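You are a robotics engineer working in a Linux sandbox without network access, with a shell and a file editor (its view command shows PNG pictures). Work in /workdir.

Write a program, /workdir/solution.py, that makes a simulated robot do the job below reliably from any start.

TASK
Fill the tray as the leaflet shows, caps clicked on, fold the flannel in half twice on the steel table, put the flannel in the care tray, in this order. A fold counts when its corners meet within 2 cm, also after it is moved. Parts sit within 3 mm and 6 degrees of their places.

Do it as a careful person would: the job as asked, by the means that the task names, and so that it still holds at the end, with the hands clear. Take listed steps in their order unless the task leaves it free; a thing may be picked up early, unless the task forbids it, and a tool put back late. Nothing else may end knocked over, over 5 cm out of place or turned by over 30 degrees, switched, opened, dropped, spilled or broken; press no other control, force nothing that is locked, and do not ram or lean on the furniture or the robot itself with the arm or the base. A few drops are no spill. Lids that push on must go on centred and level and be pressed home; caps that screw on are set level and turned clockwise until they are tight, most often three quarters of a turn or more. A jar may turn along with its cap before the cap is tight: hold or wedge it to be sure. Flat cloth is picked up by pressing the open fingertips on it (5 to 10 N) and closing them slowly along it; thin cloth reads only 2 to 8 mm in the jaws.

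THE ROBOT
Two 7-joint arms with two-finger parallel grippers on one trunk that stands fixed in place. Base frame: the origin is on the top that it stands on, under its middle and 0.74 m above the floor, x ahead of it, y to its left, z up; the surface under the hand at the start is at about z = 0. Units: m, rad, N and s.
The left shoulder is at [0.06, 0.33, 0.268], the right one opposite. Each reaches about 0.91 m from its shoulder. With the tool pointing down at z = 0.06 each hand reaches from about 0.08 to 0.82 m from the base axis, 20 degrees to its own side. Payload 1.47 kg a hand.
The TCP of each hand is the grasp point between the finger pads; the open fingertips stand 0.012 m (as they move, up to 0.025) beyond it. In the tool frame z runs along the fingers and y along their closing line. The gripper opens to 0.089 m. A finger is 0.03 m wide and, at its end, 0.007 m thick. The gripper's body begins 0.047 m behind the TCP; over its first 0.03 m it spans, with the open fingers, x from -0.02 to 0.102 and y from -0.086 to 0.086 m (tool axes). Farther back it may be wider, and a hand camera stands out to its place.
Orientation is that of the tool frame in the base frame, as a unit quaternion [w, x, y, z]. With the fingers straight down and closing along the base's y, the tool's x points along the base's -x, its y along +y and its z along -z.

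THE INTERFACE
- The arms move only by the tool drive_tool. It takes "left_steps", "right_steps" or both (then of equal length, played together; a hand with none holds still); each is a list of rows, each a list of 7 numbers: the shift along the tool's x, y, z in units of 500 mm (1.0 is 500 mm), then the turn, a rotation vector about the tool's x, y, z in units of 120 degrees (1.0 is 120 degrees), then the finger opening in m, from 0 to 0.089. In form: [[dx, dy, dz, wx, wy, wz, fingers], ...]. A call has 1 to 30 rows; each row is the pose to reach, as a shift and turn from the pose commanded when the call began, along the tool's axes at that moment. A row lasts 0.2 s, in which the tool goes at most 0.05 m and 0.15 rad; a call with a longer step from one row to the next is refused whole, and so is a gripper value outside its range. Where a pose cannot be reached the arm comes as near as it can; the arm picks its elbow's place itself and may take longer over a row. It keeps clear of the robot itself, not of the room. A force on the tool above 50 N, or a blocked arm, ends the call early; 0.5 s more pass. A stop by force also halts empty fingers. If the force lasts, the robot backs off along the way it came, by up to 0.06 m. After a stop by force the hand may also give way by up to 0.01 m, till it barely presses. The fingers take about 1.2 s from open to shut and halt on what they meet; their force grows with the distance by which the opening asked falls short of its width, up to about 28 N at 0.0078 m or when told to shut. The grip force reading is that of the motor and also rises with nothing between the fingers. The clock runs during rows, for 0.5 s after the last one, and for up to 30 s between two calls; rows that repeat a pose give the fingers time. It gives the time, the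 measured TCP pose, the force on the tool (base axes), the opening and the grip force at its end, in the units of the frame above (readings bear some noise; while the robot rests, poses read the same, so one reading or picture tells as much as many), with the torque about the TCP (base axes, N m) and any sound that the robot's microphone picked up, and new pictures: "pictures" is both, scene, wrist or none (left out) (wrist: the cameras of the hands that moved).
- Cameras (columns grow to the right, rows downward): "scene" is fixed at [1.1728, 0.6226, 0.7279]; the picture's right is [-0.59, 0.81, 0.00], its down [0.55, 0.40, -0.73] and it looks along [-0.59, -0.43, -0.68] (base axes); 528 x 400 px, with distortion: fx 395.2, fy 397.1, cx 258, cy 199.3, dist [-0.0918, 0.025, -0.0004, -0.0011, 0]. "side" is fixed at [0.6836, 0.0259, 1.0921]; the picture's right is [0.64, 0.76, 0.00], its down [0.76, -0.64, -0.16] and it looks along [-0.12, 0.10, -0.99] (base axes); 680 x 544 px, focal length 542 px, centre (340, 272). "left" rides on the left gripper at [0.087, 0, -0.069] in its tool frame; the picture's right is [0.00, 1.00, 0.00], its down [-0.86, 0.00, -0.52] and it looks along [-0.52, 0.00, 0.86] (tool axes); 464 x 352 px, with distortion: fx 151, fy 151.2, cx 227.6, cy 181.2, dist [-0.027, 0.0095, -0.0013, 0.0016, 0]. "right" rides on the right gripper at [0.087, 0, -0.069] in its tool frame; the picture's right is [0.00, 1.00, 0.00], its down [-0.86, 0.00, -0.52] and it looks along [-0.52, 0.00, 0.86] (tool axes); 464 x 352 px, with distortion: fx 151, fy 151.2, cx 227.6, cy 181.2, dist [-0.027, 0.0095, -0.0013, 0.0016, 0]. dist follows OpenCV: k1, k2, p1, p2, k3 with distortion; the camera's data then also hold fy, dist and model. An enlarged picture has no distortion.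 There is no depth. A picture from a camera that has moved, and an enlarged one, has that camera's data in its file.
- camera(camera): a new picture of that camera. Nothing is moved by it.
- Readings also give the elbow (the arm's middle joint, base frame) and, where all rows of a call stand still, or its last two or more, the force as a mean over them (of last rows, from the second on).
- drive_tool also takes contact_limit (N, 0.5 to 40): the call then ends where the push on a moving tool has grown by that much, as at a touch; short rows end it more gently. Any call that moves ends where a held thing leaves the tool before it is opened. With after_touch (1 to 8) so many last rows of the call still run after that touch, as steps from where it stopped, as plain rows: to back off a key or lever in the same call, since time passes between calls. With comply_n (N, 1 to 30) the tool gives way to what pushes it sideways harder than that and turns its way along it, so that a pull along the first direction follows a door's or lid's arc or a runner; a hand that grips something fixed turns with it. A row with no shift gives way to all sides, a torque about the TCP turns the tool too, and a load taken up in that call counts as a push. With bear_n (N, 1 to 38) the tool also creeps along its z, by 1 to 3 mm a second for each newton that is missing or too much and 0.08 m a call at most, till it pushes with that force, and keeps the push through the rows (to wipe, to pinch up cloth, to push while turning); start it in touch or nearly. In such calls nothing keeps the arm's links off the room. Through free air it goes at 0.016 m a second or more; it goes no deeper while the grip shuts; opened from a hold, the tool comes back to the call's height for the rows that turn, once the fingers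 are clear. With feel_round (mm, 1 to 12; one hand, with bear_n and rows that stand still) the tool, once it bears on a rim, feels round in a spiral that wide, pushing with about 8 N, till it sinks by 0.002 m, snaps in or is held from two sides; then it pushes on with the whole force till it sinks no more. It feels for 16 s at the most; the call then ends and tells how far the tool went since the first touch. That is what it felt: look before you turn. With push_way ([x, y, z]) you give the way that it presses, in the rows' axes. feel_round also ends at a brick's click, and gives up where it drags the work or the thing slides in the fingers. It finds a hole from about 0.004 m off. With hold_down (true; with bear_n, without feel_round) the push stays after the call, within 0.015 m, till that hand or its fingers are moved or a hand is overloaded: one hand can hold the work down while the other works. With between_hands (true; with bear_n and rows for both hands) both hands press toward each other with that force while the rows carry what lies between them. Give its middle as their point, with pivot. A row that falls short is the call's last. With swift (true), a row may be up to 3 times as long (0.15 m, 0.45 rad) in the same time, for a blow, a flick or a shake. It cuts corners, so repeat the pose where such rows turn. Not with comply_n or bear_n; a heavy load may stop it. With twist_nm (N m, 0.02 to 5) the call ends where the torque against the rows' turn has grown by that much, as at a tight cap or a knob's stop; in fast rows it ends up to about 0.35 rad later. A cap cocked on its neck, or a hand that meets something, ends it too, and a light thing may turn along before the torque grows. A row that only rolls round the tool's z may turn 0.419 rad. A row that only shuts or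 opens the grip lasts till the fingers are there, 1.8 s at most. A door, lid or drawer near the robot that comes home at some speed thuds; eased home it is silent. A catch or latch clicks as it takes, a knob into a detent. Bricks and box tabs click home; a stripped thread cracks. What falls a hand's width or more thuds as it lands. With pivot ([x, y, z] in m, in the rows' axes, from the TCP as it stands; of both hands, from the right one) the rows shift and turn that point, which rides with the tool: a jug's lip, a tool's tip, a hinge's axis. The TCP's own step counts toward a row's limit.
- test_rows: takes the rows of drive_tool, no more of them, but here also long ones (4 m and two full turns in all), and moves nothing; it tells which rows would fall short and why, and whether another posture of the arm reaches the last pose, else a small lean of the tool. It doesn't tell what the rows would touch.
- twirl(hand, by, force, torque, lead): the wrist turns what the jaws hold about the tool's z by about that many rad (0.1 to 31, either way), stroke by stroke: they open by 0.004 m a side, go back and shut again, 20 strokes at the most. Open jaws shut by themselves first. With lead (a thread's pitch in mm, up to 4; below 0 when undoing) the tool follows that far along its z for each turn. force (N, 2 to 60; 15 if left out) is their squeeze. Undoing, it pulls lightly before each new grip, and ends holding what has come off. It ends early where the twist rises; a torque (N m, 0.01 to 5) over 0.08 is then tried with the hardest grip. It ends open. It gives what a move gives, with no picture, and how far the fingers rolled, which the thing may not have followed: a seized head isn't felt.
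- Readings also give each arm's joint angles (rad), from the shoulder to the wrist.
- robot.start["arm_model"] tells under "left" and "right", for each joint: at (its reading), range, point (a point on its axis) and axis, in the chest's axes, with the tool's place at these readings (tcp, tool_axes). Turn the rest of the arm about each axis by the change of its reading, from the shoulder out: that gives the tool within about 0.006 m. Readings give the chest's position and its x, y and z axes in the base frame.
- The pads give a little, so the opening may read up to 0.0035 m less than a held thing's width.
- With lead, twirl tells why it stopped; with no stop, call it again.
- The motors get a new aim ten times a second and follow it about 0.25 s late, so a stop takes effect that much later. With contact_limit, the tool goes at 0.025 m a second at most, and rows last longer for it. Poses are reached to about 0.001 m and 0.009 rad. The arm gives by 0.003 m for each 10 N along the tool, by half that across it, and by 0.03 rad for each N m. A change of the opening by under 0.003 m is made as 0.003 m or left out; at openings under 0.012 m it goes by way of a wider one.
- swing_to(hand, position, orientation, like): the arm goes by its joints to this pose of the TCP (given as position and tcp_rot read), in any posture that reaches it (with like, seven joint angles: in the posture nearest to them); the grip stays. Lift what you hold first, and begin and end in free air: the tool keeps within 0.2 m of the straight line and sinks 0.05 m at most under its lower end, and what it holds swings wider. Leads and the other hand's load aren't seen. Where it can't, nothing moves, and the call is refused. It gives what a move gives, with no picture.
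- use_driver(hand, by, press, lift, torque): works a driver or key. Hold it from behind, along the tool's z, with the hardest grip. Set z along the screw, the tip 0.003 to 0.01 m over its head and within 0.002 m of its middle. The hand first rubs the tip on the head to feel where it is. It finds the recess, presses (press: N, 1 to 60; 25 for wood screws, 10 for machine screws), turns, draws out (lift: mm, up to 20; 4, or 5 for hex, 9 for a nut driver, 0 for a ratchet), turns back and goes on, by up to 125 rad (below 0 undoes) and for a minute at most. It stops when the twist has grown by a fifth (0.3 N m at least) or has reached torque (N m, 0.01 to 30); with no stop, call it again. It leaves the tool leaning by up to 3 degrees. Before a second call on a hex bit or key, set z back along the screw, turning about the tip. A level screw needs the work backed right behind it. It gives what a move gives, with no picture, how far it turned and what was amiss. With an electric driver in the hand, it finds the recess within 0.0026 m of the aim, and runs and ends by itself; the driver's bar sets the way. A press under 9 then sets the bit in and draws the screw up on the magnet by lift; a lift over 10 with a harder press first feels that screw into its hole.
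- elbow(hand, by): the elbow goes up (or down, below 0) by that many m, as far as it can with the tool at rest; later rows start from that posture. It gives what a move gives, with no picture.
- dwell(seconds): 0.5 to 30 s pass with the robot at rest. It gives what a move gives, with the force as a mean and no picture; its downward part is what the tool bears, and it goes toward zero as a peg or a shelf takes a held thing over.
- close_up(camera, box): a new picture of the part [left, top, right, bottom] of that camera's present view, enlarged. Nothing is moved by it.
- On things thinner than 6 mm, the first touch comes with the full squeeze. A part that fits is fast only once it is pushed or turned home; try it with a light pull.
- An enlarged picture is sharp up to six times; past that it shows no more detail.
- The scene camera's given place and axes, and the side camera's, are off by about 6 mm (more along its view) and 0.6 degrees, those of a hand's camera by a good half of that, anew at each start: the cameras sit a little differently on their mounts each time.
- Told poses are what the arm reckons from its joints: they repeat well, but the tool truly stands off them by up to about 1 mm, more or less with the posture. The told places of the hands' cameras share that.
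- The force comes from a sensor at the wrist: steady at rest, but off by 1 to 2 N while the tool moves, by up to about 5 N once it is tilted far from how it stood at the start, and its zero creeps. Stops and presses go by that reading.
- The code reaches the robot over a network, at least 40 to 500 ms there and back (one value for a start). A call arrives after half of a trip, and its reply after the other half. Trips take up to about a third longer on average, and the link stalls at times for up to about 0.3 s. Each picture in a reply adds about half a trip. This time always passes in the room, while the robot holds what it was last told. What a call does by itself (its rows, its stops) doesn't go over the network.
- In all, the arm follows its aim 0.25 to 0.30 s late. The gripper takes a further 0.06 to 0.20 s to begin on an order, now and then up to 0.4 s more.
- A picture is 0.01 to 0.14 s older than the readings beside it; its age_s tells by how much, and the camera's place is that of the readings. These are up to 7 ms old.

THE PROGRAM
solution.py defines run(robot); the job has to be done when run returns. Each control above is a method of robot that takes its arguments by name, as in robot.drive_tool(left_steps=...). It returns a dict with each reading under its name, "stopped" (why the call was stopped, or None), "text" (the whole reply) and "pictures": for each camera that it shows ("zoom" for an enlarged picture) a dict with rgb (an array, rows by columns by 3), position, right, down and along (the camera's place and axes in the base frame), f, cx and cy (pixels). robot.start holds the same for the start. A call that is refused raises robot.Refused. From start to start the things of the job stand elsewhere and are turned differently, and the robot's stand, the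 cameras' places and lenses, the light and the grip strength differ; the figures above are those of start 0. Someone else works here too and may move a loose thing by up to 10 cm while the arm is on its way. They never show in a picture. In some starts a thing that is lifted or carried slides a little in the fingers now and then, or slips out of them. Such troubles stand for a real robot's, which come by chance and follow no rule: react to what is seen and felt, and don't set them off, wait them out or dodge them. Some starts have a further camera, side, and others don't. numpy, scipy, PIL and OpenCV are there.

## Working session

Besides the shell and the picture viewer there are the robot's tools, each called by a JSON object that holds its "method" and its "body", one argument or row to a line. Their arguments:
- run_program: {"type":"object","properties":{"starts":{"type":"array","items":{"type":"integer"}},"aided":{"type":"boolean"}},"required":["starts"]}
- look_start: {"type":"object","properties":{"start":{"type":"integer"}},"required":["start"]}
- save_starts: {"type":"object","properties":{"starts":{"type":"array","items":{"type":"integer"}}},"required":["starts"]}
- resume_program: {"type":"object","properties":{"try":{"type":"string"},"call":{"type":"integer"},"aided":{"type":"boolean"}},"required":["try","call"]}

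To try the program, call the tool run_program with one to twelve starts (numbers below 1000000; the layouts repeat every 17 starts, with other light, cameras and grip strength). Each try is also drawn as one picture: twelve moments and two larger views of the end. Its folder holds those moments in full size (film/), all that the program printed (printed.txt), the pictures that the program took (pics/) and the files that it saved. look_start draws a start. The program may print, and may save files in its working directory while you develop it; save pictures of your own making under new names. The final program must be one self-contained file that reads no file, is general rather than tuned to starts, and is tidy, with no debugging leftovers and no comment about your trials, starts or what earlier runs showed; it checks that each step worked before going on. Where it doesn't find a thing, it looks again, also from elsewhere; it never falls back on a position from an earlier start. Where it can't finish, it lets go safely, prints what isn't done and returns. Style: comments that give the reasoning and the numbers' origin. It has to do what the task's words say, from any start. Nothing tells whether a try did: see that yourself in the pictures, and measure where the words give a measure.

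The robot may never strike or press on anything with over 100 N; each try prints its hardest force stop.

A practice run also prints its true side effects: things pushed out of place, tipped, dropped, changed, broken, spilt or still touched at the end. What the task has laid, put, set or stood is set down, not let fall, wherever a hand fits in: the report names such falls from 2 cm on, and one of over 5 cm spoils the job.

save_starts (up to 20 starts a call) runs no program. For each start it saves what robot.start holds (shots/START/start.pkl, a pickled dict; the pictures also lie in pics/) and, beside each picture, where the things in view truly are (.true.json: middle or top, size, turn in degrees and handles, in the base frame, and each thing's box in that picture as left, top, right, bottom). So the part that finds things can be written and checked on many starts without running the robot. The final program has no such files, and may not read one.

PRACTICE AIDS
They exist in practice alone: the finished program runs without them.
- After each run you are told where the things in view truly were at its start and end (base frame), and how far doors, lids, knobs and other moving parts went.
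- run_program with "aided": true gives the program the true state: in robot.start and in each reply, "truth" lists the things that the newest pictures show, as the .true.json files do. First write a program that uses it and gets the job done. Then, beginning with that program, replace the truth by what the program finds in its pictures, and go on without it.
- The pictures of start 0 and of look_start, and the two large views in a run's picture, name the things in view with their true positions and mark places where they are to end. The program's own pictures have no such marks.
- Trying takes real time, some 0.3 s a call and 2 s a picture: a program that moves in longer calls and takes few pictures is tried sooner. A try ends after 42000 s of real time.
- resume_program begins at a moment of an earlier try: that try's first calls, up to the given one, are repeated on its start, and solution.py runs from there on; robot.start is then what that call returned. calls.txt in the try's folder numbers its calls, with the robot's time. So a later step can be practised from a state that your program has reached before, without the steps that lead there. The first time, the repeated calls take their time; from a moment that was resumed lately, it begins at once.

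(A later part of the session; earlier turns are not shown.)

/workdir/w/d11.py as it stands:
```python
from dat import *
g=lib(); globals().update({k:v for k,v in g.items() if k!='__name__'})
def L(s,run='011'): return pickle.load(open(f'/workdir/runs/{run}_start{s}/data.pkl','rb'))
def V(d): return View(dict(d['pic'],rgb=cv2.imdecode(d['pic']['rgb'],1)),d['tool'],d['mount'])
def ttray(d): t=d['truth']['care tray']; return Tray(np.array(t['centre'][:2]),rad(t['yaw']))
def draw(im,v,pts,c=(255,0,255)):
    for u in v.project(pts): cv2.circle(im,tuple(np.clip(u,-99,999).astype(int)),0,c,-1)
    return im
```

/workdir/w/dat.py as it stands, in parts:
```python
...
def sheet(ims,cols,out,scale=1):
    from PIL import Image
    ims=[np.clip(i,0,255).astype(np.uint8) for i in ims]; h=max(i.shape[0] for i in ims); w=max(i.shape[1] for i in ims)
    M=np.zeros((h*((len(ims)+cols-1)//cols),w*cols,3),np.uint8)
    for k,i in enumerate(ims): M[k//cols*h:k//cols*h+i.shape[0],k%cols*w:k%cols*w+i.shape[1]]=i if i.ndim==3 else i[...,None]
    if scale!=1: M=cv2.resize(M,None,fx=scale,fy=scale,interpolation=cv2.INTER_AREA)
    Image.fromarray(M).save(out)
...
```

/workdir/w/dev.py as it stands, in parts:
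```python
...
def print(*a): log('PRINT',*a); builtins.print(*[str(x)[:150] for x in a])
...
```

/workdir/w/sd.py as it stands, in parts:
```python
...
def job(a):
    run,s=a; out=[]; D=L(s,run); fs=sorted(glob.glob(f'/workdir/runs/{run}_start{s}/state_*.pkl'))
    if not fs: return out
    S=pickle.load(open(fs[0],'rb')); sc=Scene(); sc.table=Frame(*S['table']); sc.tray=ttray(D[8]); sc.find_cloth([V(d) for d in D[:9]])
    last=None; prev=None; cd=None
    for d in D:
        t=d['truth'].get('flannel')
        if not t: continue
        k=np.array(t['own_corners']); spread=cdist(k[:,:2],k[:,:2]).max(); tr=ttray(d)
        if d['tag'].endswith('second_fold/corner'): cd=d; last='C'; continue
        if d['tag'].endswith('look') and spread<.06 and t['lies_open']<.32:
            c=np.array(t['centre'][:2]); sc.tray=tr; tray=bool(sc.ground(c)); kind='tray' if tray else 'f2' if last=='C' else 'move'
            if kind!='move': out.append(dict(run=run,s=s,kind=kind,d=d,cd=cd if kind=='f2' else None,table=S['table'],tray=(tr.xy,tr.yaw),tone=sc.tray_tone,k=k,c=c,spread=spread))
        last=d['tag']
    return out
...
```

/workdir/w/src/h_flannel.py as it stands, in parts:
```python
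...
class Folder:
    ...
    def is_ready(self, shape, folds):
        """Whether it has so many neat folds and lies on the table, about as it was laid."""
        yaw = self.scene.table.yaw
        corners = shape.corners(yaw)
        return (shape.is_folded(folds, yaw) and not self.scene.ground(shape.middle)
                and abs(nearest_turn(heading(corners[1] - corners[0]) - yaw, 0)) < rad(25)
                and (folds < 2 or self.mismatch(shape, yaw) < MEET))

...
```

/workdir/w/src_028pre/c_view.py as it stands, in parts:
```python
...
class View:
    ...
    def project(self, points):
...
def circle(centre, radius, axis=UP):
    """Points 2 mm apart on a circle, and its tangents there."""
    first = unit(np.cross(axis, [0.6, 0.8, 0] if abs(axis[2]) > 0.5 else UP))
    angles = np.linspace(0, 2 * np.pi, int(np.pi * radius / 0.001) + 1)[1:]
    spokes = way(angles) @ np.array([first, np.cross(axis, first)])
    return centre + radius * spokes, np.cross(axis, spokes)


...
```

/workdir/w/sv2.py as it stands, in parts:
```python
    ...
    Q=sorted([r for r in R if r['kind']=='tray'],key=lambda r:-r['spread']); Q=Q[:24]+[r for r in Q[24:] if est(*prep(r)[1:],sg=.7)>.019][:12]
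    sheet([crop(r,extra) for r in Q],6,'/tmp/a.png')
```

{"method": "run_program", "body": {
  "starts": [699,709,712,716,726,729,733,743,746,750,760,763],
  "aided": true
}}

```text
start 699: the program ran to its end; ended at 265 s after 128 calls; force stops 0; side effects: none; picture: runs/028_start699/film.png
truly, at the start (base frame, m): antiseptic spray bottle middle [0.715, 0.514, 0.042], turned 46.0 degrees; mouth drops bottle middle [0.543, 0.5, 0.036], turned 46.0 degrees; wound gel jar middle [0.57, 0.446, 0.026], turned 104.0 degrees; wound powder shaker middle [0.834, 0.405, 0.033], turned 36.0 degrees; swab tube middle [0.625, 0.37, 0.038], turned 36.0 degrees; orange cap middle [0.676, 0.386, 0.013], turned 70.0 degrees; blue cap middle [0.726, 0.344, 0.012], turned -106.0 degrees; white cap middle [0.639, 0.123, 0.008], turned 57.0 degrees; yellow cap middle [0.578, 0.025, 0.009], turned 6.0 degrees; red cap middle [0.716, 0.232, 0.01], turned -109.0 degrees; flannel middle [0.32, -0.075, 0.019], its own corners [[0.244, -0.137, 0.003], [0.302, -0.046, 0.003], [0.379, 0.071, 0.032], [0.381, -0.187, 0.003]], 38% lying open; steel table top [0.322, 0.244, 0.0], turned 45.0 degrees; care tray inside top [0.448, 0.21, 0.004], turned 144.0 degrees; leaflet middle [0.369, 0.562, 0.133], turned 46.0 degrees; care tray middle [0.464, 0.232, 0.017], turned 144.0 degrees
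truly, at the end (base frame, m): antiseptic spray bottle middle [0.715, 0.514, 0.042], turned 46.0 degrees; mouth drops bottle middle [0.543, 0.5, 0.036], turned 46.0 degrees; wound gel jar middle [0.57, 0.446, 0.026], turned 104.0 degrees; wound powder shaker middle [0.834, 0.405, 0.033], turned 36.0 degrees; swab tube middle [0.625, 0.37, 0.038], turned 36.0 degrees; orange cap middle [0.676, 0.386, 0.013], turned 70.0 degrees; blue cap middle [0.726, 0.344, 0.012], turned -106.0 degrees; white cap middle [0.639, 0.123, 0.008], turned 57.0 degrees; yellow cap middle [0.578, 0.025, 0.009], turned 6.0 degrees; red cap middle [0.716, 0.232, 0.01], turned -109.0 degrees; flannel middle [0.453, 0.218, 0.018], its own corners [[0.466, 0.124, 0.013], [0.459, 0.119, 0.016], [0.467, 0.121, 0.026], [0.473, 0.121, 0.007]], 26% lying open; steel table top [0.322, 0.244, 0.0], turned 45.0 degrees; care tray inside top [0.448, 0.21, 0.004], turned 144.0 degrees; care tray middle [0.464, 0.232, 0.017], turned 144.0 degrees
Done: the tray is filled and the folded flannel lies in it.

start 709: the program ran to its end; ended at 286 s after 128 calls; force stops 0; side effects: none; picture: runs/028_start709/film.png
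truly, at the start (base frame, m): antiseptic spray bottle middle [0.662, 0.192, 0.042], turned -55.0 degrees; mouth drops bottle middle [0.783, 0.526, 0.036], turned 175.0 degrees; wound gel jar middle [0.746, 0.248, 0.026], turned 41.0 degrees; wound powder shaker middle [0.703, 0.496, 0.033], turned 51.0 degrees; swab tube middle [0.742, 0.44, 0.038], turned 66.0 degrees; orange cap middle [0.712, 0.401, 0.013], turned -41.0 degrees; blue cap middle [0.79, 0.328, 0.012], turned -38.0 degrees; white cap middle [0.649, 0.118, 0.008], turned -142.0 degrees; yellow cap middle [0.485, 0.128, 0.009], turned -78.0 degrees; red cap middle [0.575, 0.119, 0.01], turned -66.0 degrees; flannel middle [0.323, -0.04, 0.018], its own corners [[0.292, -0.132, 0.003], [0.296, -0.014, 0.003], [0.292, 0.108, 0.003], [0.432, -0.098, 0.003]], 37% lying open; steel table top [0.322, 0.244, 0.0], turned 45.0 degrees; care tray inside top [0.513, 0.336, 0.004], turned 45.0 degrees; leaflet middle [0.323, 0.49, 0.133], turned 41.0 degrees; care tray middle [0.532, 0.316, 0.017], turned 45.0 degrees
truly, at the end (base frame, m): antiseptic spray bottle middle [0.662, 0.192, 0.042], turned -55.0 degrees; mouth drops bottle middle [0.783, 0.526, 0.036], turned 175.0 degrees; wound gel jar middle [0.746, 0.248, 0.026], turned 41.0 degrees; wound powder shaker middle [0.703, 0.496, 0.033], turned 51.0 degrees; swab tube middle [0.742, 0.44, 0.038], turned 66.0 degrees; orange cap middle [0.712, 0.401, 0.013], turned -41.0 degrees; blue cap middle [0.79, 0.328, 0.012], turned -38.0 degrees; white cap middle [0.649, 0.118, 0.008], turned -142.0 degrees; yellow cap middle [0.485, 0.128, 0.009], turned -78.0 degrees; red cap middle [0.575, 0.119, 0.01], turned -66.0 degrees; flannel middle [0.514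, 0.349, 0.017], its own corners [[0.524, 0.255, 0.012], [0.519, 0.255, 0.018], [0.525, 0.25, 0.028], [0.509, 0.256, 0.007]], 25% lying open; steel table top [0.322, 0.244, 0.0], turned 45.0 degrees; care tray inside top [0.513, 0.336, 0.004], turned 45.0 degrees; care tray middle [0.532, 0.316, 0.017], turned 45.0 degrees; leaflet middle [0.323, 0.49, 0.133], turned 41.0 degrees
Done: the tray is filled and the folded flannel lies in it.

start 712: the program ran to its end; ended at 253 s after 129 calls; force stops 0; side effects: none; picture: runs/028_start712/film.png
truly, at the start (base frame, m): antiseptic spray bottle middle [0.691, 0.483, 0.042], turned -80.0 degrees; mouth drops bottle middle [0.48, 0.486, 0.036], turned 65.0 degrees; wound gel jar middle [0.743, 0.545, 0.026], turned -175.0 degrees; wound powder shaker middle [0.602, 0.493, 0.033], turned -94.0 degrees; swab tube middle [0.662, 0.353, 0.038], turned 160.0 degrees; orange cap middle [0.757, 0.33, 0.013], turned 4.0 degrees; blue cap middle [0.691, 0.191, 0.012], turned -132.0 degrees; white cap middle [0.548, 0.018, 0.008], turned -9.0 degrees; yellow cap middle [0.608, 0.07, 0.009], turned 92.0 degrees; red cap middle [0.649, 0.128, 0.01], turned -67.0 degrees; flannel middle [0.243, -0.001, 0.017], its own corners [[0.22, -0.106, 0.003], [0.211, 0.021, 0.003], [0.193, 0.143, 0.003], [0.383, -0.012, 0.003]], 40% lying open; steel table top [0.322, 0.244, 0.0], turned 45.0 degrees; care tray inside top [0.436, 0.267, 0.004], turned 52.0 degrees; leaflet middle [0.3, 0.528, 0.133], turned 52.0 degrees; care tray middle [0.458, 0.25, 0.017], turned 52.0 degrees
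truly, at the end (base frame, m): antiseptic spray bottle middle [0.691, 0.483, 0.042], turned -80.0 degrees; mouth drops bottle middle [0.48, 0.486, 0.036], turned 65.0 degrees; wound gel jar middle [0.743, 0.545, 0.026], turned -175.0 degrees; wound powder shaker middle [0.602, 0.493, 0.033], turned -94.0 degrees; swab tube middle [0.662, 0.353, 0.038], turned 160.0 degrees; orange cap middle [0.757, 0.33, 0.013], turned 4.0 degrees; blue cap middle [0.691, 0.191, 0.012], turned -132.0 degrees; white cap middle [0.548, 0.018, 0.008], turned -9.0 degrees; yellow cap middle [0.608, 0.07, 0.009], turned 92.0 degrees; red cap middle [0.649, 0.128, 0.01], turned -67.0 degrees; flannel middle [0.439, 0.278, 0.018], its own corners [[0.451, 0.183, 0.012], [0.447, 0.178, 0.017], [0.448, 0.182, 0.028], [0.446, 0.182, 0.007]], 25% lying open; steel table top [0.322, 0.244, 0.0], turned 45.0 degrees; care tray inside top [0.436, 0.267, 0.004], turned 52.0 degrees; care tray middle [0.458, 0.25, 0.017], turned 52.0 degrees; leaflet middle [0.3, 0.528, 0.133], turned 52.0 degrees
Done: the tray is filled and the folded flannel lies in it.

start 716: the program ran to its end; ended at 304 s after 126 calls; force stops 0; side effects: none; picture: runs/028_start716/film.png
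truly, at the start (base frame, m): antiseptic spray bottle middle [0.715, 0.514, 0.042], turned 46.0 degrees; mouth drops bottle middle [0.543, 0.5, 0.036], turned 46.0 degrees; wound gel jar middle [0.57, 0.446, 0.026], turned 104.0 degrees; wound powder shaker middle [0.834, 0.405, 0.033], turned 36.0 degrees; swab tube middle [0.625, 0.37, 0.038], turned 36.0 degrees; orange cap middle [0.676, 0.386, 0.013], turned 70.0 degrees; blue cap middle [0.726, 0.344, 0.012], turned -106.0 degrees; white cap middle [0.639, 0.123, 0.008], turned 57.0 degrees; yellow cap middle [0.578, 0.025, 0.009], turned 6.0 degrees; red cap middle [0.716, 0.232, 0.01], turned -109.0 degrees; flannel middle [0.32, -0.075, 0.019], its own corners [[0.244, -0.137, 0.003], [0.302, -0.046, 0.003], [0.379, 0.071, 0.032], [0.381, -0.187, 0.003]], 38% lying open; steel table top [0.322, 0.244, 0.0], turned 45.0 degrees; care tray inside top [0.448, 0.21, 0.004], turned 144.0 degrees; leaflet middle [0.369, 0.562, 0.133], turned 46.0 degrees; care tray middle [0.464, 0.232, 0.017], turned 144.0 degrees
truly, at the end (base frame, m): antiseptic spray bottle middle [0.715, 0.514, 0.042], turned 46.0 degrees; mouth drops bottle middle [0.543, 0.5, 0.036], turned 46.0 degrees; wound gel jar middle [0.57, 0.446, 0.026], turned 104.0 degrees; wound powder shaker middle [0.834, 0.405, 0.033], turned 36.0 degrees; swab tube middle [0.625, 0.37, 0.038], turned 36.0 degrees; orange cap middle [0.676, 0.386, 0.013], turned 70.0 degrees; blue cap middle [0.726, 0.344, 0.012], turned -106.0 degrees; white cap middle [0.639, 0.123, 0.008], turned 57.0 degrees; yellow cap middle [0.578, 0.025, 0.009], turned 6.0 degrees; red cap middle [0.716, 0.232, 0.01], turned -109.0 degrees; flannel middle [0.451, 0.217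, 0.018], its own corners [[0.461, 0.121, 0.011], [0.471, 0.117, 0.014], [0.475, 0.125, 0.026], [0.459, 0.127, 0.007]], 25% lying open; steel table top [0.322, 0.244, 0.0], turned 45.0 degrees; care tray inside top [0.448, 0.21, 0.004], turned 144.0 degrees; care tray middle [0.464, 0.232, 0.017], turned 144.0 degrees
Done: the tray is filled and the folded flannel lies in it.

start 726: the program ran to its end; ended at 254 s after 128 calls; force stops 0; side effects: none; picture: runs/028_start726/film.png
truly, at the start (base frame, m): antiseptic spray bottle middle [0.662, 0.192, 0.042], turned -55.0 degrees; mouth drops bottle middle [0.783, 0.526, 0.036], turned 175.0 degrees; wound gel jar middle [0.746, 0.248, 0.026], turned 41.0 degrees; wound powder shaker middle [0.703, 0.496, 0.033], turned 51.0 degrees; swab tube middle [0.742, 0.44, 0.038], turned 66.0 degrees; orange cap middle [0.712, 0.401, 0.013], turned -41.0 degrees; blue cap middle [0.79, 0.328, 0.012], turned -38.0 degrees; white cap middle [0.649, 0.118, 0.008], turned -142.0 degrees; yellow cap middle [0.485, 0.128, 0.009], turned -78.0 degrees; red cap middle [0.575, 0.119, 0.01], turned -66.0 degrees; flannel middle [0.323, -0.04, 0.018], its own corners [[0.292, -0.132, 0.003], [0.296, -0.014, 0.003], [0.292, 0.108, 0.003], [0.432, -0.098, 0.003]], 37% lying open; steel table top [0.322, 0.244, 0.0], turned 45.0 degrees; care tray inside top [0.513, 0.336, 0.004], turned 45.0 degrees; leaflet middle [0.323, 0.49, 0.133], turned 41.0 degrees; care tray middle [0.532, 0.316, 0.017], turned 45.0 degrees
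truly, at the end (base frame, m): antiseptic spray bottle middle [0.662, 0.192, 0.042], turned -55.0 degrees; mouth drops bottle middle [0.783, 0.526, 0.036], turned 175.0 degrees; wound gel jar middle [0.746, 0.248, 0.026], turned 41.0 degrees; wound powder shaker middle [0.703, 0.496, 0.033], turned 51.0 degrees; swab tube middle [0.742, 0.44, 0.038], turned 66.0 degrees; orange cap middle [0.712, 0.401, 0.013], turned -41.0 degrees; blue cap middle [0.79, 0.328, 0.012], turned -38.0 degrees; white cap middle [0.649, 0.118, 0.008], turned -142.0 degrees; yellow cap middle [0.485, 0.128, 0.009], turned -78.0 degrees; red cap middle [0.575, 0.119, 0.01], turned -66.0 degrees; flannel middle [0.511, 0.351, 0.017], its own corners [[0.527, 0.255, 0.012], [0.507, 0.253, 0.016], [0.509, 0.258, 0.029], [0.513, 0.256, 0.007]], 27% lying open; steel table top [0.322, 0.244, 0.0], turned 45.0 degrees; care tray inside top [0.513, 0.336, 0.004], turned 45.0 degrees; care tray middle [0.532, 0.316, 0.017], turned 45.0 degrees; leaflet middle [0.323, 0.49, 0.133], turned 41.0 degrees
Done: the tray is filled and the folded flannel lies in it.

start 729: the program ran to its end; ended at 257 s after 129 calls; force stops 0; side effects: none; picture: runs/028_start729/film.png
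truly, at the start (base frame, m): antiseptic spray bottle middle [0.691, 0.483, 0.042], turned -80.0 degrees; mouth drops bottle middle [0.48, 0.486, 0.036], turned 65.0 degrees; wound gel jar middle [0.743, 0.545, 0.026], turned -175.0 degrees; wound powder shaker middle [0.602, 0.493, 0.033], turned -94.0 degrees; swab tube middle [0.662, 0.353, 0.038], turned 160.0 degrees; orange cap middle [0.757, 0.33, 0.013], turned 4.0 degrees; blue cap middle [0.691, 0.191, 0.012], turned -132.0 degrees; white cap middle [0.548, 0.018, 0.008], turned -9.0 degrees; yellow cap middle [0.608, 0.07, 0.009], turned 92.0 degrees; red cap middle [0.649, 0.128, 0.01], turned -67.0 degrees; flannel middle [0.243, -0.001, 0.017], its own corners [[0.22, -0.106, 0.003], [0.211, 0.021, 0.003], [0.193, 0.143, 0.003], [0.383, -0.012, 0.003]], 40% lying open; steel table top [0.322, 0.244, 0.0], turned 45.0 degrees; care tray inside top [0.436, 0.267, 0.004], turned 52.0 degrees; leaflet middle [0.3, 0.528, 0.133], turned 52.0 degrees; care tray middle [0.458, 0.25, 0.017], turned 52.0 degrees
truly, at the end (base frame, m): antiseptic spray bottle middle [0.691, 0.483, 0.042], turned -80.0 degrees; mouth drops bottle middle [0.48, 0.486, 0.036], turned 65.0 degrees; wound gel jar middle [0.743, 0.545, 0.026], turned -175.0 degrees; wound powder shaker middle [0.602, 0.493, 0.033], turned -94.0 degrees; swab tube middle [0.662, 0.353, 0.038], turned 160.0 degrees; orange cap middle [0.757, 0.33, 0.013], turned 4.0 degrees; blue cap middle [0.691, 0.191, 0.012], turned -132.0 degrees; white cap middle [0.548, 0.018, 0.008], turned -9.0 degrees; yellow cap middle [0.608, 0.07, 0.009], turned 92.0 degrees; red cap middle [0.649, 0.128, 0.01], turned -67.0 degrees; flannel middle [0.437, 0.275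, 0.017], its own corners [[0.443, 0.176, 0.013], [0.444, 0.18, 0.019], [0.45, 0.186, 0.03], [0.438, 0.181, 0.007]], 25% lying open; steel table top [0.322, 0.244, 0.0], turned 45.0 degrees; care tray inside top [0.436, 0.267, 0.004], turned 52.0 degrees; care tray middle [0.458, 0.25, 0.017], turned 52.0 degrees; leaflet middle [0.3, 0.528, 0.133], turned 52.0 degrees
Done: the tray is filled and the folded flannel lies in it.

start 733: the program ran to its end; ended at 310 s after 126 calls; force stops 0; side effects: none; picture: runs/028_start733/film.png
truly, at the start (base frame, m): antiseptic spray bottle middle [0.715, 0.514, 0.042], turned 46.0 degrees; mouth drops bottle middle [0.543, 0.5, 0.036], turned 46.0 degrees; wound gel jar middle [0.57, 0.446, 0.026], turned 104.0 degrees; wound powder shaker middle [0.834, 0.405, 0.033], turned 36.0 degrees; swab tube middle [0.625, 0.37, 0.038], turned 36.0 degrees; orange cap middle [0.676, 0.386, 0.013], turned 70.0 degrees; blue cap middle [0.726, 0.344, 0.012], turned -106.0 degrees; white cap middle [0.639, 0.123, 0.008], turned 57.0 degrees; yellow cap middle [0.578, 0.025, 0.009], turned 6.0 degrees; red cap middle [0.716, 0.232, 0.01], turned -109.0 degrees; flannel middle [0.32, -0.075, 0.019], its own corners [[0.244, -0.137, 0.003], [0.302, -0.046, 0.003], [0.379, 0.071, 0.032], [0.381, -0.187, 0.003]], 38% lying open; steel table top [0.322, 0.244, 0.0], turned 45.0 degrees; care tray inside top [0.448, 0.21, 0.004], turned 144.0 degrees; leaflet middle [0.369, 0.562, 0.133], turned 46.0 degrees; care tray middle [0.464, 0.232, 0.017], turned 144.0 degrees
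truly, at the end (base frame, m): antiseptic spray bottle middle [0.715, 0.514, 0.042], turned 46.0 degrees; mouth drops bottle middle [0.543, 0.5, 0.036], turned 46.0 degrees; wound gel jar middle [0.57, 0.446, 0.026], turned 104.0 degrees; wound powder shaker middle [0.834, 0.405, 0.033], turned 36.0 degrees; swab tube middle [0.625, 0.37, 0.038], turned 36.0 degrees; orange cap middle [0.676, 0.386, 0.013], turned 70.0 degrees; blue cap middle [0.726, 0.344, 0.012], turned -106.0 degrees; white cap middle [0.639, 0.123, 0.008], turned 57.0 degrees; yellow cap middle [0.578, 0.025, 0.009], turned 6.0 degrees; red cap middle [0.716, 0.232, 0.01], turned -109.0 degrees; flannel middle [0.465, 0.223, 0.018], its own corners [[0.471, 0.134, 0.01], [0.471, 0.118, 0.009], [0.468, 0.122, 0.02], [0.483, 0.138, 0.007]], 26% lying open; steel table top [0.322, 0.244, 0.0], turned 45.0 degrees; care tray inside top [0.448, 0.21, 0.004], turned 144.0 degrees; care tray middle [0.464, 0.232, 0.017], turned 144.0 degrees
Done: the tray is filled and the folded flannel lies in it.

start 743: the program ran to its end; ended at 252 s after 128 calls; force stops 0; side effects: none; picture: runs/028_start743/film.png
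truly, at the start (base frame, m): antiseptic spray bottle middle [0.662, 0.192, 0.042], turned -55.0 degrees; mouth drops bottle middle [0.783, 0.526, 0.036], turned 175.0 degrees; wound gel jar middle [0.746, 0.248, 0.026], turned 41.0 degrees; wound powder shaker middle [0.703, 0.496, 0.033], turned 51.0 degrees; swab tube middle [0.742, 0.44, 0.038], turned 66.0 degrees; orange cap middle [0.712, 0.401, 0.013], turned -41.0 degrees; blue cap middle [0.79, 0.328, 0.012], turned -38.0 degrees; white cap middle [0.649, 0.118, 0.008], turned -142.0 degrees; yellow cap middle [0.485, 0.128, 0.009], turned -78.0 degrees; red cap middle [0.575, 0.119, 0.01], turned -66.0 degrees; flannel middle [0.323, -0.04, 0.018], its own corners [[0.292, -0.132, 0.003], [0.296, -0.014, 0.003], [0.292, 0.108, 0.003], [0.432, -0.098, 0.003]], 37% lying open; steel table top [0.322, 0.244, 0.0], turned 45.0 degrees; care tray inside top [0.513, 0.336, 0.004], turned 45.0 degrees; leaflet middle [0.323, 0.49, 0.133], turned 41.0 degrees; care tray middle [0.532, 0.316, 0.017], turned 45.0 degrees
truly, at the end (base frame, m): antiseptic spray bottle middle [0.662, 0.192, 0.042], turned -55.0 degrees; mouth drops bottle middle [0.783, 0.526, 0.036], turned 175.0 degrees; wound gel jar middle [0.746, 0.248, 0.026], turned 41.0 degrees; wound powder shaker middle [0.703, 0.496, 0.033], turned 51.0 degrees; swab tube middle [0.742, 0.44, 0.038], turned 66.0 degrees; orange cap middle [0.712, 0.401, 0.013], turned -41.0 degrees; blue cap middle [0.79, 0.328, 0.012], turned -38.0 degrees; white cap middle [0.649, 0.118, 0.008], turned -142.0 degrees; yellow cap middle [0.485, 0.128, 0.009], turned -78.0 degrees; red cap middle [0.575, 0.119, 0.01], turned -66.0 degrees; flannel middle [0.514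, 0.349, 0.018], its own corners [[0.519, 0.251, 0.008], [0.511, 0.251, 0.016], [0.51, 0.256, 0.024], [0.509, 0.264, 0.007]], 25% lying open; steel table top [0.322, 0.244, 0.0], turned 45.0 degrees; care tray inside top [0.513, 0.336, 0.004], turned 45.0 degrees; care tray middle [0.532, 0.316, 0.017], turned 45.0 degrees; leaflet middle [0.323, 0.49, 0.133], turned 41.0 degrees
Done: the tray is filled and the folded flannel lies in it.

start 746: the program ran to its end; ended at 275 s after 124 calls; force stops 0; side effects: none; picture: runs/028_start746/film.png
truly, at the start (base frame, m): antiseptic spray bottle middle [0.691, 0.483, 0.042], turned -80.0 degrees; mouth drops bottle middle [0.48, 0.486, 0.036], turned 65.0 degrees; wound gel jar middle [0.743, 0.545, 0.026], turned -175.0 degrees; wound powder shaker middle [0.602, 0.493, 0.033], turned -94.0 degrees; swab tube middle [0.662, 0.353, 0.038], turned 160.0 degrees; orange cap middle [0.757, 0.33, 0.013], turned 4.0 degrees; blue cap middle [0.691, 0.191, 0.012], turned -132.0 degrees; white cap middle [0.548, 0.018, 0.008], turned -9.0 degrees; yellow cap middle [0.608, 0.07, 0.009], turned 92.0 degrees; red cap middle [0.649, 0.128, 0.01], turned -67.0 degrees; flannel middle [0.243, -0.001, 0.017], its own corners [[0.22, -0.106, 0.003], [0.211, 0.021, 0.003], [0.193, 0.143, 0.003], [0.383, -0.012, 0.003]], 40% lying open; steel table top [0.322, 0.244, 0.0], turned 45.0 degrees; care tray inside top [0.436, 0.267, 0.004], turned 52.0 degrees; leaflet middle [0.3, 0.528, 0.133], turned 52.0 degrees; care tray middle [0.458, 0.25, 0.017], turned 52.0 degrees
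truly, at the end (base frame, m): antiseptic spray bottle middle [0.691, 0.483, 0.042], turned -80.0 degrees; mouth drops bottle middle [0.48, 0.486, 0.036], turned 65.0 degrees; wound gel jar middle [0.743, 0.545, 0.026], turned -175.0 degrees; wound powder shaker middle [0.602, 0.493, 0.033], turned -94.0 degrees; swab tube middle [0.662, 0.353, 0.038], turned 160.0 degrees; orange cap middle [0.757, 0.33, 0.013], turned 4.0 degrees; blue cap middle [0.691, 0.191, 0.012], turned -132.0 degrees; white cap middle [0.548, 0.018, 0.008], turned -9.0 degrees; yellow cap middle [0.608, 0.07, 0.009], turned 92.0 degrees; red cap middle [0.649, 0.128, 0.01], turned -67.0 degrees; flannel middle [0.436, 0.284, 0.018], its own corners [[0.458, 0.188, 0.013], [0.444, 0.183, 0.016], [0.456, 0.197, 0.031], [0.441, 0.188, 0.007]], 26% lying open; steel table top [0.322, 0.244, 0.0], turned 45.0 degrees; care tray inside top [0.436, 0.267, 0.004], turned 52.0 degrees; care tray middle [0.458, 0.25, 0.017], turned 52.0 degrees; leaflet middle [0.3, 0.528, 0.133], turned 52.0 degrees
Done: the tray is filled and the folded flannel lies in it.

start 750: the program ran to its end; ended at 240 s after 128 calls; force stops 0; side effects: none; picture: runs/028_start750/film.png
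truly, at the start (base frame, m): antiseptic spray bottle middle [0.715, 0.514, 0.042], turned 46.0 degrees; mouth drops bottle middle [0.543, 0.5, 0.036], turned 46.0 degrees; wound gel jar middle [0.57, 0.446, 0.026], turned 104.0 degrees; wound powder shaker middle [0.834, 0.405, 0.033], turned 36.0 degrees; swab tube middle [0.625, 0.37, 0.038], turned 36.0 degrees; orange cap middle [0.676, 0.386, 0.013], turned 70.0 degrees; blue cap middle [0.726, 0.344, 0.012], turned -106.0 degrees; white cap middle [0.639, 0.123, 0.008], turned 57.0 degrees; yellow cap middle [0.578, 0.025, 0.009], turned 6.0 degrees; red cap middle [0.716, 0.232, 0.01], turned -109.0 degrees; flannel middle [0.32, -0.075, 0.019], its own corners [[0.244, -0.137, 0.003], [0.302, -0.046, 0.003], [0.379, 0.071, 0.032], [0.381, -0.187, 0.003]], 38% lying open; steel table top [0.322, 0.244, 0.0], turned 45.0 degrees; care tray inside top [0.448, 0.21, 0.004], turned 144.0 degrees; leaflet middle [0.369, 0.562, 0.133], turned 46.0 degrees; care tray middle [0.464, 0.232, 0.017], turned 144.0 degrees
truly, at the end (base frame, m): antiseptic spray bottle middle [0.715, 0.514, 0.042], turned 46.0 degrees; mouth drops bottle middle [0.543, 0.5, 0.036], turned 46.0 degrees; wound gel jar middle [0.57, 0.446, 0.026], turned 104.0 degrees; wound powder shaker middle [0.834, 0.405, 0.033], turned 36.0 degrees; swab tube middle [0.625, 0.37, 0.038], turned 36.0 degrees; orange cap middle [0.676, 0.386, 0.013], turned 70.0 degrees; blue cap middle [0.726, 0.344, 0.012], turned -106.0 degrees; white cap middle [0.639, 0.123, 0.008], turned 57.0 degrees; yellow cap middle [0.578, 0.025, 0.009], turned 6.0 degrees; red cap middle [0.716, 0.232, 0.01], turned -109.0 degrees; flannel middle [0.451, 0.214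, 0.018], its own corners [[0.466, 0.116, 0.012], [0.461, 0.121, 0.02], [0.462, 0.125, 0.03], [0.462, 0.118, 0.007]], 26% lying open; steel table top [0.322, 0.244, 0.0], turned 45.0 degrees; care tray inside top [0.448, 0.21, 0.004], turned 144.0 degrees; care tray middle [0.464, 0.232, 0.017], turned 144.0 degrees
Done: the tray is filled and the folded flannel lies in it.

start 760: the program ran to its end; ended at 345 s after 162 calls; force stops 0; side effects: none; picture: runs/028_start760/film.png
truly, at the start (base frame, m): antiseptic spray bottle middle [0.662, 0.192, 0.042], turned -55.0 degrees; mouth drops bottle middle [0.783, 0.526, 0.036], turned 175.0 degrees; wound gel jar middle [0.746, 0.248, 0.026], turned 41.0 degrees; wound powder shaker middle [0.703, 0.496, 0.033], turned 51.0 degrees; swab tube middle [0.742, 0.44, 0.038], turned 66.0 degrees; orange cap middle [0.712, 0.401, 0.013], turned -41.0 degrees; blue cap middle [0.79, 0.328, 0.012], turned -38.0 degrees; white cap middle [0.649, 0.118, 0.008], turned -142.0 degrees; yellow cap middle [0.485, 0.128, 0.009], turned -78.0 degrees; red cap middle [0.575, 0.119, 0.01], turned -66.0 degrees; flannel middle [0.323, -0.04, 0.018], its own corners [[0.292, -0.132, 0.003], [0.296, -0.014, 0.003], [0.292, 0.108, 0.003], [0.432, -0.098, 0.003]], 37% lying open; steel table top [0.322, 0.244, 0.0], turned 45.0 degrees; care tray inside top [0.513, 0.336, 0.004], turned 45.0 degrees; leaflet middle [0.323, 0.49, 0.133], turned 41.0 degrees
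truly, at the end (base frame, m): antiseptic spray bottle middle [0.662, 0.192, 0.042], turned -55.0 degrees; mouth drops bottle middle [0.783, 0.526, 0.036], turned 175.0 degrees; wound gel jar middle [0.746, 0.248, 0.026], turned 41.0 degrees; wound powder shaker middle [0.703, 0.496, 0.033], turned 51.0 degrees; swab tube middle [0.742, 0.44, 0.038], turned 66.0 degrees; orange cap middle [0.712, 0.401, 0.013], turned -41.0 degrees; blue cap middle [0.79, 0.328, 0.012], turned -38.0 degrees; white cap middle [0.649, 0.118, 0.008], turned -142.0 degrees; yellow cap middle [0.487, 0.128, 0.009], turned -74.0 degrees; red cap middle [0.575, 0.119, 0.01], turned -66.0 degrees; flannel middle [0.401, -0.042, 0.006], its own corners [[0.486, 0.123, 0.03], [0.42, 0.025, 0.015], [0.311, -0.186, 0.009], [0.226, 0.013, 0.003]], 71% lying open; steel table top [0.322, 0.244, 0.0], turned 45.0 degrees; care tray inside top [0.513, 0.336, 0.004], turned 45.0 degrees; care tray middle [0.532, 0.316, 0.017], turned 45.0 degrees; leaflet middle [0.323, 0.49, 0.133], turned 41.0 degrees
Stopped: time cap.  Not done: placing the orange bottle, placing the blue bottle, placing the white bottle, placing the yellow bottle, placing the red
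CRASH ll
    if self.now['t']>CAP: raise RuntimeError('time cap')
                          ^^^^^^^^^^^^^^^^^^^^^^^^^^^^^^
RuntimeError: time cap

start 763: the program ran to its end; ended at 340 s after 153 calls; force stops 0; side effects: ck flannel is still touched; picture: runs/028_start763/film.png
truly, at the start (base frame, m): antiseptic spray bottle middle [0.691, 0.483, 0.042], turned -80.0 degrees; mouth drops bottle middle [0.48, 0.486, 0.036], turned 65.0 degrees; wound gel jar middle [0.743, 0.545, 0.026], turned -175.0 degrees; wound powder shaker middle [0.602, 0.493, 0.033], turned -94.0 degrees; swab tube middle [0.662, 0.353, 0.038], turned 160.0 degrees; orange cap middle [0.757, 0.33, 0.013], turned 4.0 degrees; blue cap middle [0.691, 0.191, 0.012], turned -132.0 degrees; white cap middle [0.548, 0.018, 0.008], turned -9.0 degrees; yellow cap middle [0.608, 0.07, 0.009], turned 92.0 degrees; red cap middle [0.649, 0.128, 0.01], turned -67.0 degrees; flannel middle [0.243, -0.001, 0.017], its own corners [[0.22, -0.106, 0.003], [0.211, 0.021, 0.003], [0.193, 0.143, 0.003], [0.383, -0.012, 0.003]], 40% lying open; steel table top [0.322, 0.244, 0.0], turned 45.0 degrees; care tray inside top [0.436, 0.267, 0.004], turned 52.0 degrees; leaflet middle [0.3, 0.528, 0.133], turned 52.0 degrees; care tray middle [0.458, 0.25, 0.017], turned 52.0 degrees
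truly, at the end (base frame, m): antiseptic spray bottle middle [0.691, 0.483, 0.042], turned -80.0 degrees; mouth drops bottle middle [0.48, 0.486, 0.036], turned 65.0 degrees; wound gel jar middle [0.743, 0.545, 0.026], turned -175.0 degrees; wound powder shaker middle [0.602, 0.493, 0.033], turned -94.0 degrees; swab tube middle [0.662, 0.353, 0.038], turned 160.0 degrees; orange cap middle [0.757, 0.33, 0.013], turned 4.0 degrees; blue cap middle [0.691, 0.191, 0.012], turned -132.0 degrees; white cap middle [0.548, 0.018, 0.008], turned -9.0 degrees; yellow cap middle [0.608, 0.07, 0.009], turned 92.0 degrees; red cap middle [0.649, 0.128, 0.01], turned -67.0 degrees; flannel middle [0.197, 0.098, 0.297], its own corners [[0.301, 0.181, 0.264], [0.209, 0.093, 0.208], [0.091, -0.017, 0.339], [0.204, 0.154, 0.196]], 19% lying open; steel table top [0.322, 0.244, 0.0], turned 45.0 degrees; care tray inside top [0.436, 0.267, 0.004], turned 52.0 degrees; care tray middle [0.458, 0.25, 0.017], turned 52.0 degrees
Stopped: time cap.  Not done: placing the orange bottle, placing the blue bottle, placing the white bottle, placing the yellow bottle, placing the red
CRASH ll
    if self.now['t']>CAP: raise RuntimeError('time cap')
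                          ^^^^^^^^^^^^^^^^^^^^^^^^^^^^^^
RuntimeError: time cap
```

```bash
cd /workdir; grep -e "MIS" -e VAR runs/028*/log.txt | cut -c15-150
```

```text
699/log.txt:[0 0] VAR 0 [ 0.007 -0.007]
699/log.txt:[101 216]  MIS 11 STACK [[-1, -4, 6], [7, -7, 10], [4, -4, 21]] max 10 base [28, 34, 3]
699/log.txt:[126 264]  MIS 16 STACK [[2, -7, 6], [10, -10, 9], [4, -5, 19]] max 14 base [420, 177, 7]
709/log.txt:[0 0] VAR 1 [-0.007  0.007]
709/log.txt:[101 227]  MIS 10 STACK [[-5, 4, 5], [-5, -1, 11], [-6, 7, 22]] max 9 base [76, 40, 3]
709/log.txt:[126 283]  MIS 17 STACK [[-10, 11, 5], [-6, 8, 11], [-7, 16, 21]] max 17 base [541, 255, 7]
712/log.txt:[0 0] VAR 2 [0.009 0.   ]
712/log.txt:[102 201]  MIS 4 STACK [[-7, 1, 5], [4, 1, 9], [2, -1, 22]] max 11 base [35, 40, 3]
712/log.txt:[127 251]  MIS 3 STACK [[-4, 3, 5], [2, 3, 10], [-1, 2, 21]] max 6 base [444, 241, 7]
716/log.txt:[0 0] VAR 3 [0.    0.009]
716/log.txt:[101 248]  MIS 13 STACK [[0, 0, 6], [-3, 11, 9], [-9, 6, 21]] max 12 base [32, 37, 3]
716/log.txt:[124 301]  MIS 15 STACK [[4, 5, 4], [1, 16, 7], [-8, 14, 19]] max 16 base [412, 192, 7]
726/log.txt:[0 0] VAR 4 [ 0.    -0.009]
726/log.txt:[101 200]  MIS 19 STACK [[-6, 9, 7], [9, -4, 10], [5, -8, 23]] max 19 base [80, 37, 3]
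726/log.txt:[126 252]  MIS 20 STACK [[-9, 11, 5], [6, -2, 9], [1, -4, 22]] max 20 base [542, 252, 7]
729/log.txt:[0 0] VAR 5 [-0.008  0.   ]
729/log.txt:[102 204]  MIS 7 STACK [[-4, 4, 7], [-4, 1, 12], [-8, -1, 23]] max 9 base [36, 39, 3]
729/log.txt:[127 255]  MIS 9 STACK [[1, 7, 6], [-3, 5, 12], [-11, 6, 23]] max 13 base [438, 248, 7]
733/log.txt:[0 0] VAR 6 [0.005 0.005]
733/log.txt:[101 253]  MIS 11 STACK [[-1, 1, 6], [13, 6, 8], [9, -4, 17]] max 14 base [26, 36, 3]
733/log.txt:[124 307]  MIS 3 STACK [[10, -7, 3], [23, 2, 2], [22, -3, 13]] max 23 base [437, 184, 7]
743/log.txt:[0 0] VAR 7 [ 0.    -0.006]
743/log.txt:[101 198]  MIS 12 STACK [[-4, 13, 3], [2, 6, 10], [0, 0, 20]] max 13 base [83, 32, 3]
743/log.txt:[126 250]  MIS 9 STACK [[2, 16, 1], [8, 11, 9], [5, 6, 17]] max 16 base [547, 261, 7]
746/log.txt:[0 0] VAR 8 [0.006 0.   ]
746/log.txt:[99 219]  MIS 14 STACK [[-7, 6, 7], [6, 0, 9], [-9, -2, 22]] max 15 base [25, 30, 3]
746/log.txt:[122 272]  MIS 15 STACK [[-11, 13, 6], [2, 5, 9], [-16, 6, 24]] max 18 base [445, 251, 7]
750/log.txt:[0 0] VAR 9 [-0.005 -0.005]
750/log.txt:[101 192]  MIS 12 STACK [[-3, 3, 6], [-1, -7, 12], [-5, -11, 21]] max 14 base [36, 37, 3]
750/log.txt:[126 239]  MIS 9 STACK [[-1, 4, 5], [-2, -3, 13], [-6, -4, 23]] max 10 base [410, 179, 7]
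760/log.txt:[0 0] VAR 10 [ 0.009 -0.009]
760/log.txt:[102 208]  MIS 33 STACK [[-1, 1, 11], [23, -16, 5], [23, -21, 18]] max 33 base [76, 39, 3]
763/log.txt:[0 0] VAR 11 [0.    0.006]
763/log.txt:[102 228]  MIS 19 STACK [[-1, -2, 6], [-4, 9, 10], [-13, 9, 21]] max 17 base [23, 37, 3]
763/log.txt:[125 278]  MIS 25 STACK [[6, 0, 4], [4, 14, 9], [-11, 18, 21]] max 25 base [447, 259, 7]
```

```bash
cd /workdir/w; grep -h -e "look 2" ../runs/028*/log.txt | sed 's/ at .*area/ area/' | cut -c1-150; cat sd.py; python3 - <<'E'
from d11 import *
D=L(733,'028'); ims=[]
for d in D:
    if 'mismatch' in d['tag'] or 'extra' in d['tag'] or (d['tag']=='look' and d['n']>95):
        v=V(d); im=np.clip(v.rgb*1.3,0,255).astype(np.uint8).copy(); k=np.array(d['truth']['flannel']['own_corners'])
        for p,col in zip(k[np.argsort(k[:,2])],[(255,0,0),(255,160,0),(255,255,0),(255,255,255)]): cv2.circle(im,tuple(v.project(p[None])[0].astype(int).tolist()),3,col,1)
        cv2.putText(im,f"{d['n']} {d['tag']}",(3,14),0,.5,(255,255,0),1); ims.append(im)
sheet(ims[-3:],3,'/tmp/a.png'); print(len(ims),ims[0].shape)
E
```

```text
[99 213] look 2 True sides [150, 155, 151, 148] area 0.25 STACK [[-1, -4, 6], [7, -7, 10], [4, -4, 21]] max 10 base [28, 34, 3]
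[124 260] look 2 True sides [152, 157, 148, 154] area 0.26 STACK [[2, -7, 6], [10, -10, 9], [4, -5, 19]] max 14 base [420, 177, 7]
[99 223] look 2 True sides [141, 157, 144, 152] area 0.25 STACK [[-5, 4, 5], [-5, -1, 11], [-6, 7, 22]] max 9 base [76, 40, 3]
[124 279] look 2 True sides [144, 160, 148, 154] area 0.25 STACK [[-10, 11, 5], [-6, 8, 11], [-7, 16, 21]] max 17 base [541, 255, 7]
[100 199] look 2 True sides [142, 157, 150, 147] area 0.25 STACK [[-7, 1, 5], [4, 1, 9], [2, -1, 22]] max 11 base [35, 40, 3]
[125 247] look 2 True sides [146, 158, 149, 150] area 0.25 STACK [[-4, 3, 5], [2, 3, 10], [-1, 2, 21]] max 6 base [444, 241, 7]
[99 245] look 2 True sides [146, 150, 147, 154] area 0.25 STACK [[0, 0, 6], [-3, 11, 9], [-9, 6, 21]] max 12 base [32, 37, 3]
[122 297] look 2 True sides [150, 154, 141, 146] area 0.24 STACK [[4, 5, 4], [1, 16, 7], [-8, 14, 19]] max 16 base [412, 192, 7]
[99 198] look 2 True sides [143, 152, 146, 158] area 0.25 STACK [[-6, 9, 7], [9, -4, 10], [5, -8, 23]] max 19 base [80, 37, 3]
[124 248] look 2 True sides [150, 154, 147, 161] area 0.26 STACK [[-9, 11, 5], [6, -2, 9], [1, -4, 22]] max 20 base [542, 252, 7]
[100 202] look 2 True sides [142, 152, 146, 148] area 0.24 STACK [[-4, 4, 7], [-4, 1, 12], [-8, -1, 23]] max 9 base [36, 39, 3]
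[125 251] look 2 True sides [147, 153, 146, 152] area 0.25 STACK [[1, 7, 6], [-3, 5, 12], [-11, 6, 23]] max 13 base [438, 248, 7]
[99 250] look 2 True sides [150, 153, 150, 147] area 0.25 STACK [[-1, 1, 6], [13, 6, 8], [9, -4, 17]] max 14 base [26, 36, 3]
[122 303] look 2 True sides [155, 159, 155, 148] area 0.26 STACK [[10, -7, 3], [23, 2, 2], [22, -3, 13]] max 23 base [437, 184, 7]
[99 196] look 2 True sides [145, 150, 148, 155] area 0.25 STACK [[-4, 13, 3], [2, 6, 10], [0, 0, 20]] max 13 base [83, 32, 3]
[124 246] look 2 True sides [147, 153, 147, 154] area 0.25 STACK [[2, 16, 1], [8, 11, 9], [5, 6, 17]] max 16 base [547, 261, 7]
[97 216] look 2 True sides [155, 147, 147, 153] area 0.25 STACK [[-7, 6, 7], [6, 0, 9], [-9, -2, 22]] max 15 base [25, 30, 3]
[120 268] look 2 True sides [158, 146, 149, 156] area 0.26 STACK [[-11, 13, 6], [2, 5, 9], [-16, 6, 24]] max 18 base [445, 251, 7]
[99 190] look 2 True sides [143, 151, 147, 158] area 0.25 STACK [[-3, 3, 6], [-1, -7, 12], [-5, -11, 21]] max 14 base [36, 37, 3]
[124 235] look 2 True sides [144, 155, 146, 158] area 0.25 STACK [[-1, 4, 5], [-2, -3, 13], [-6, -4, 23]] max 10 base [410, 179, 7]
[100 205] look 2 True sides [152, 154, 146, 155] area 0.25 STACK [[-1, 1, 11], [23, -16, 5], [23, -21, 18]] max 33 base [76, 39, 3]
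[125 256] look 2 True sides [149, 158, 143, 159] area 0.25 STACK [[-7, 6, 7], [13, -15, 8], [9, -15, 25]] max 29 base [543, 241, 7]
[100 225] look 2 True sides [145, 155, 148, 157] area 0.25 STACK [[-1, -2, 6], [-4, 9, 10], [-13, 9, 21]] max 17 base [23, 37, 3]
[123 274] look 2 True sides [154, 154, 149, 154] area 0.26 STACK [[6, 0, 4], [4, 14, 9], [-11, 18, 21]] max 25 base [447, 259, 7]
"dataset of twice-folded looks with truth"
from d11 import *
from multiprocessing import Pool
def job(a):
    run,s=a; out=[]; D=L(s,run); fs=sorted(glob.glob(f'/workdir/runs/{run}_start{s}/state_*.pkl'))
    if not fs: return out
    S=pickle.load(open(fs[0],'rb')); sc=Scene(); sc.table=Frame(*S['table']); sc.tray=ttray(D[8]); sc.find_cloth([V(d) for d in D[:9]])
    last=None; prev=None; cd=None
    for d in D:
        t=d['truth'].get('flannel')
        if not t: continue
        k=np.array(t['own_corners']); spread=cdist(k[:,:2],k[:,:2]).max(); tr=ttray(d)
        if d['tag'].endswith('second_fold/corner'): cd=d; last='C'; continue
        if d['tag'].endswith('look') and spread<.06 and t['lies_open']<.32:
            c=np.array(t['centre'][:2]); sc.tray=tr; tray=bool(sc.ground(c)); kind='tray' if tray else 'f2' if last=='C' else 'move'
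            if kind!='move': out.append(dict(run=run,s=s,kind=kind,d=d,cd=cd if kind=='f2' else None,table=S['table'],tray=(tr.xy,tr.yaw),tone=sc.tray_tone,k=k,c=c,spread=spread))
        last=d['tag']
    return out
if __name__=='__main__':
    jobs=[(f.split('/')[-1][:3],f.split('start')[1]) for r in sys.argv[1:] for f in sorted(glob.glob(f'/workdir/runs/{r}_start*'))]
    R=sum(Pool(2).map(job,jobs),[]); pickle.dump(R,open('/workdir/w/stacks.pkl','wb')); print(len(R))
    for kind in('f2','tray'): print(kind,sorted(round(r['spread']*1e3) for r in R if r['kind']==kind))
7 (354, 464, 3)
```

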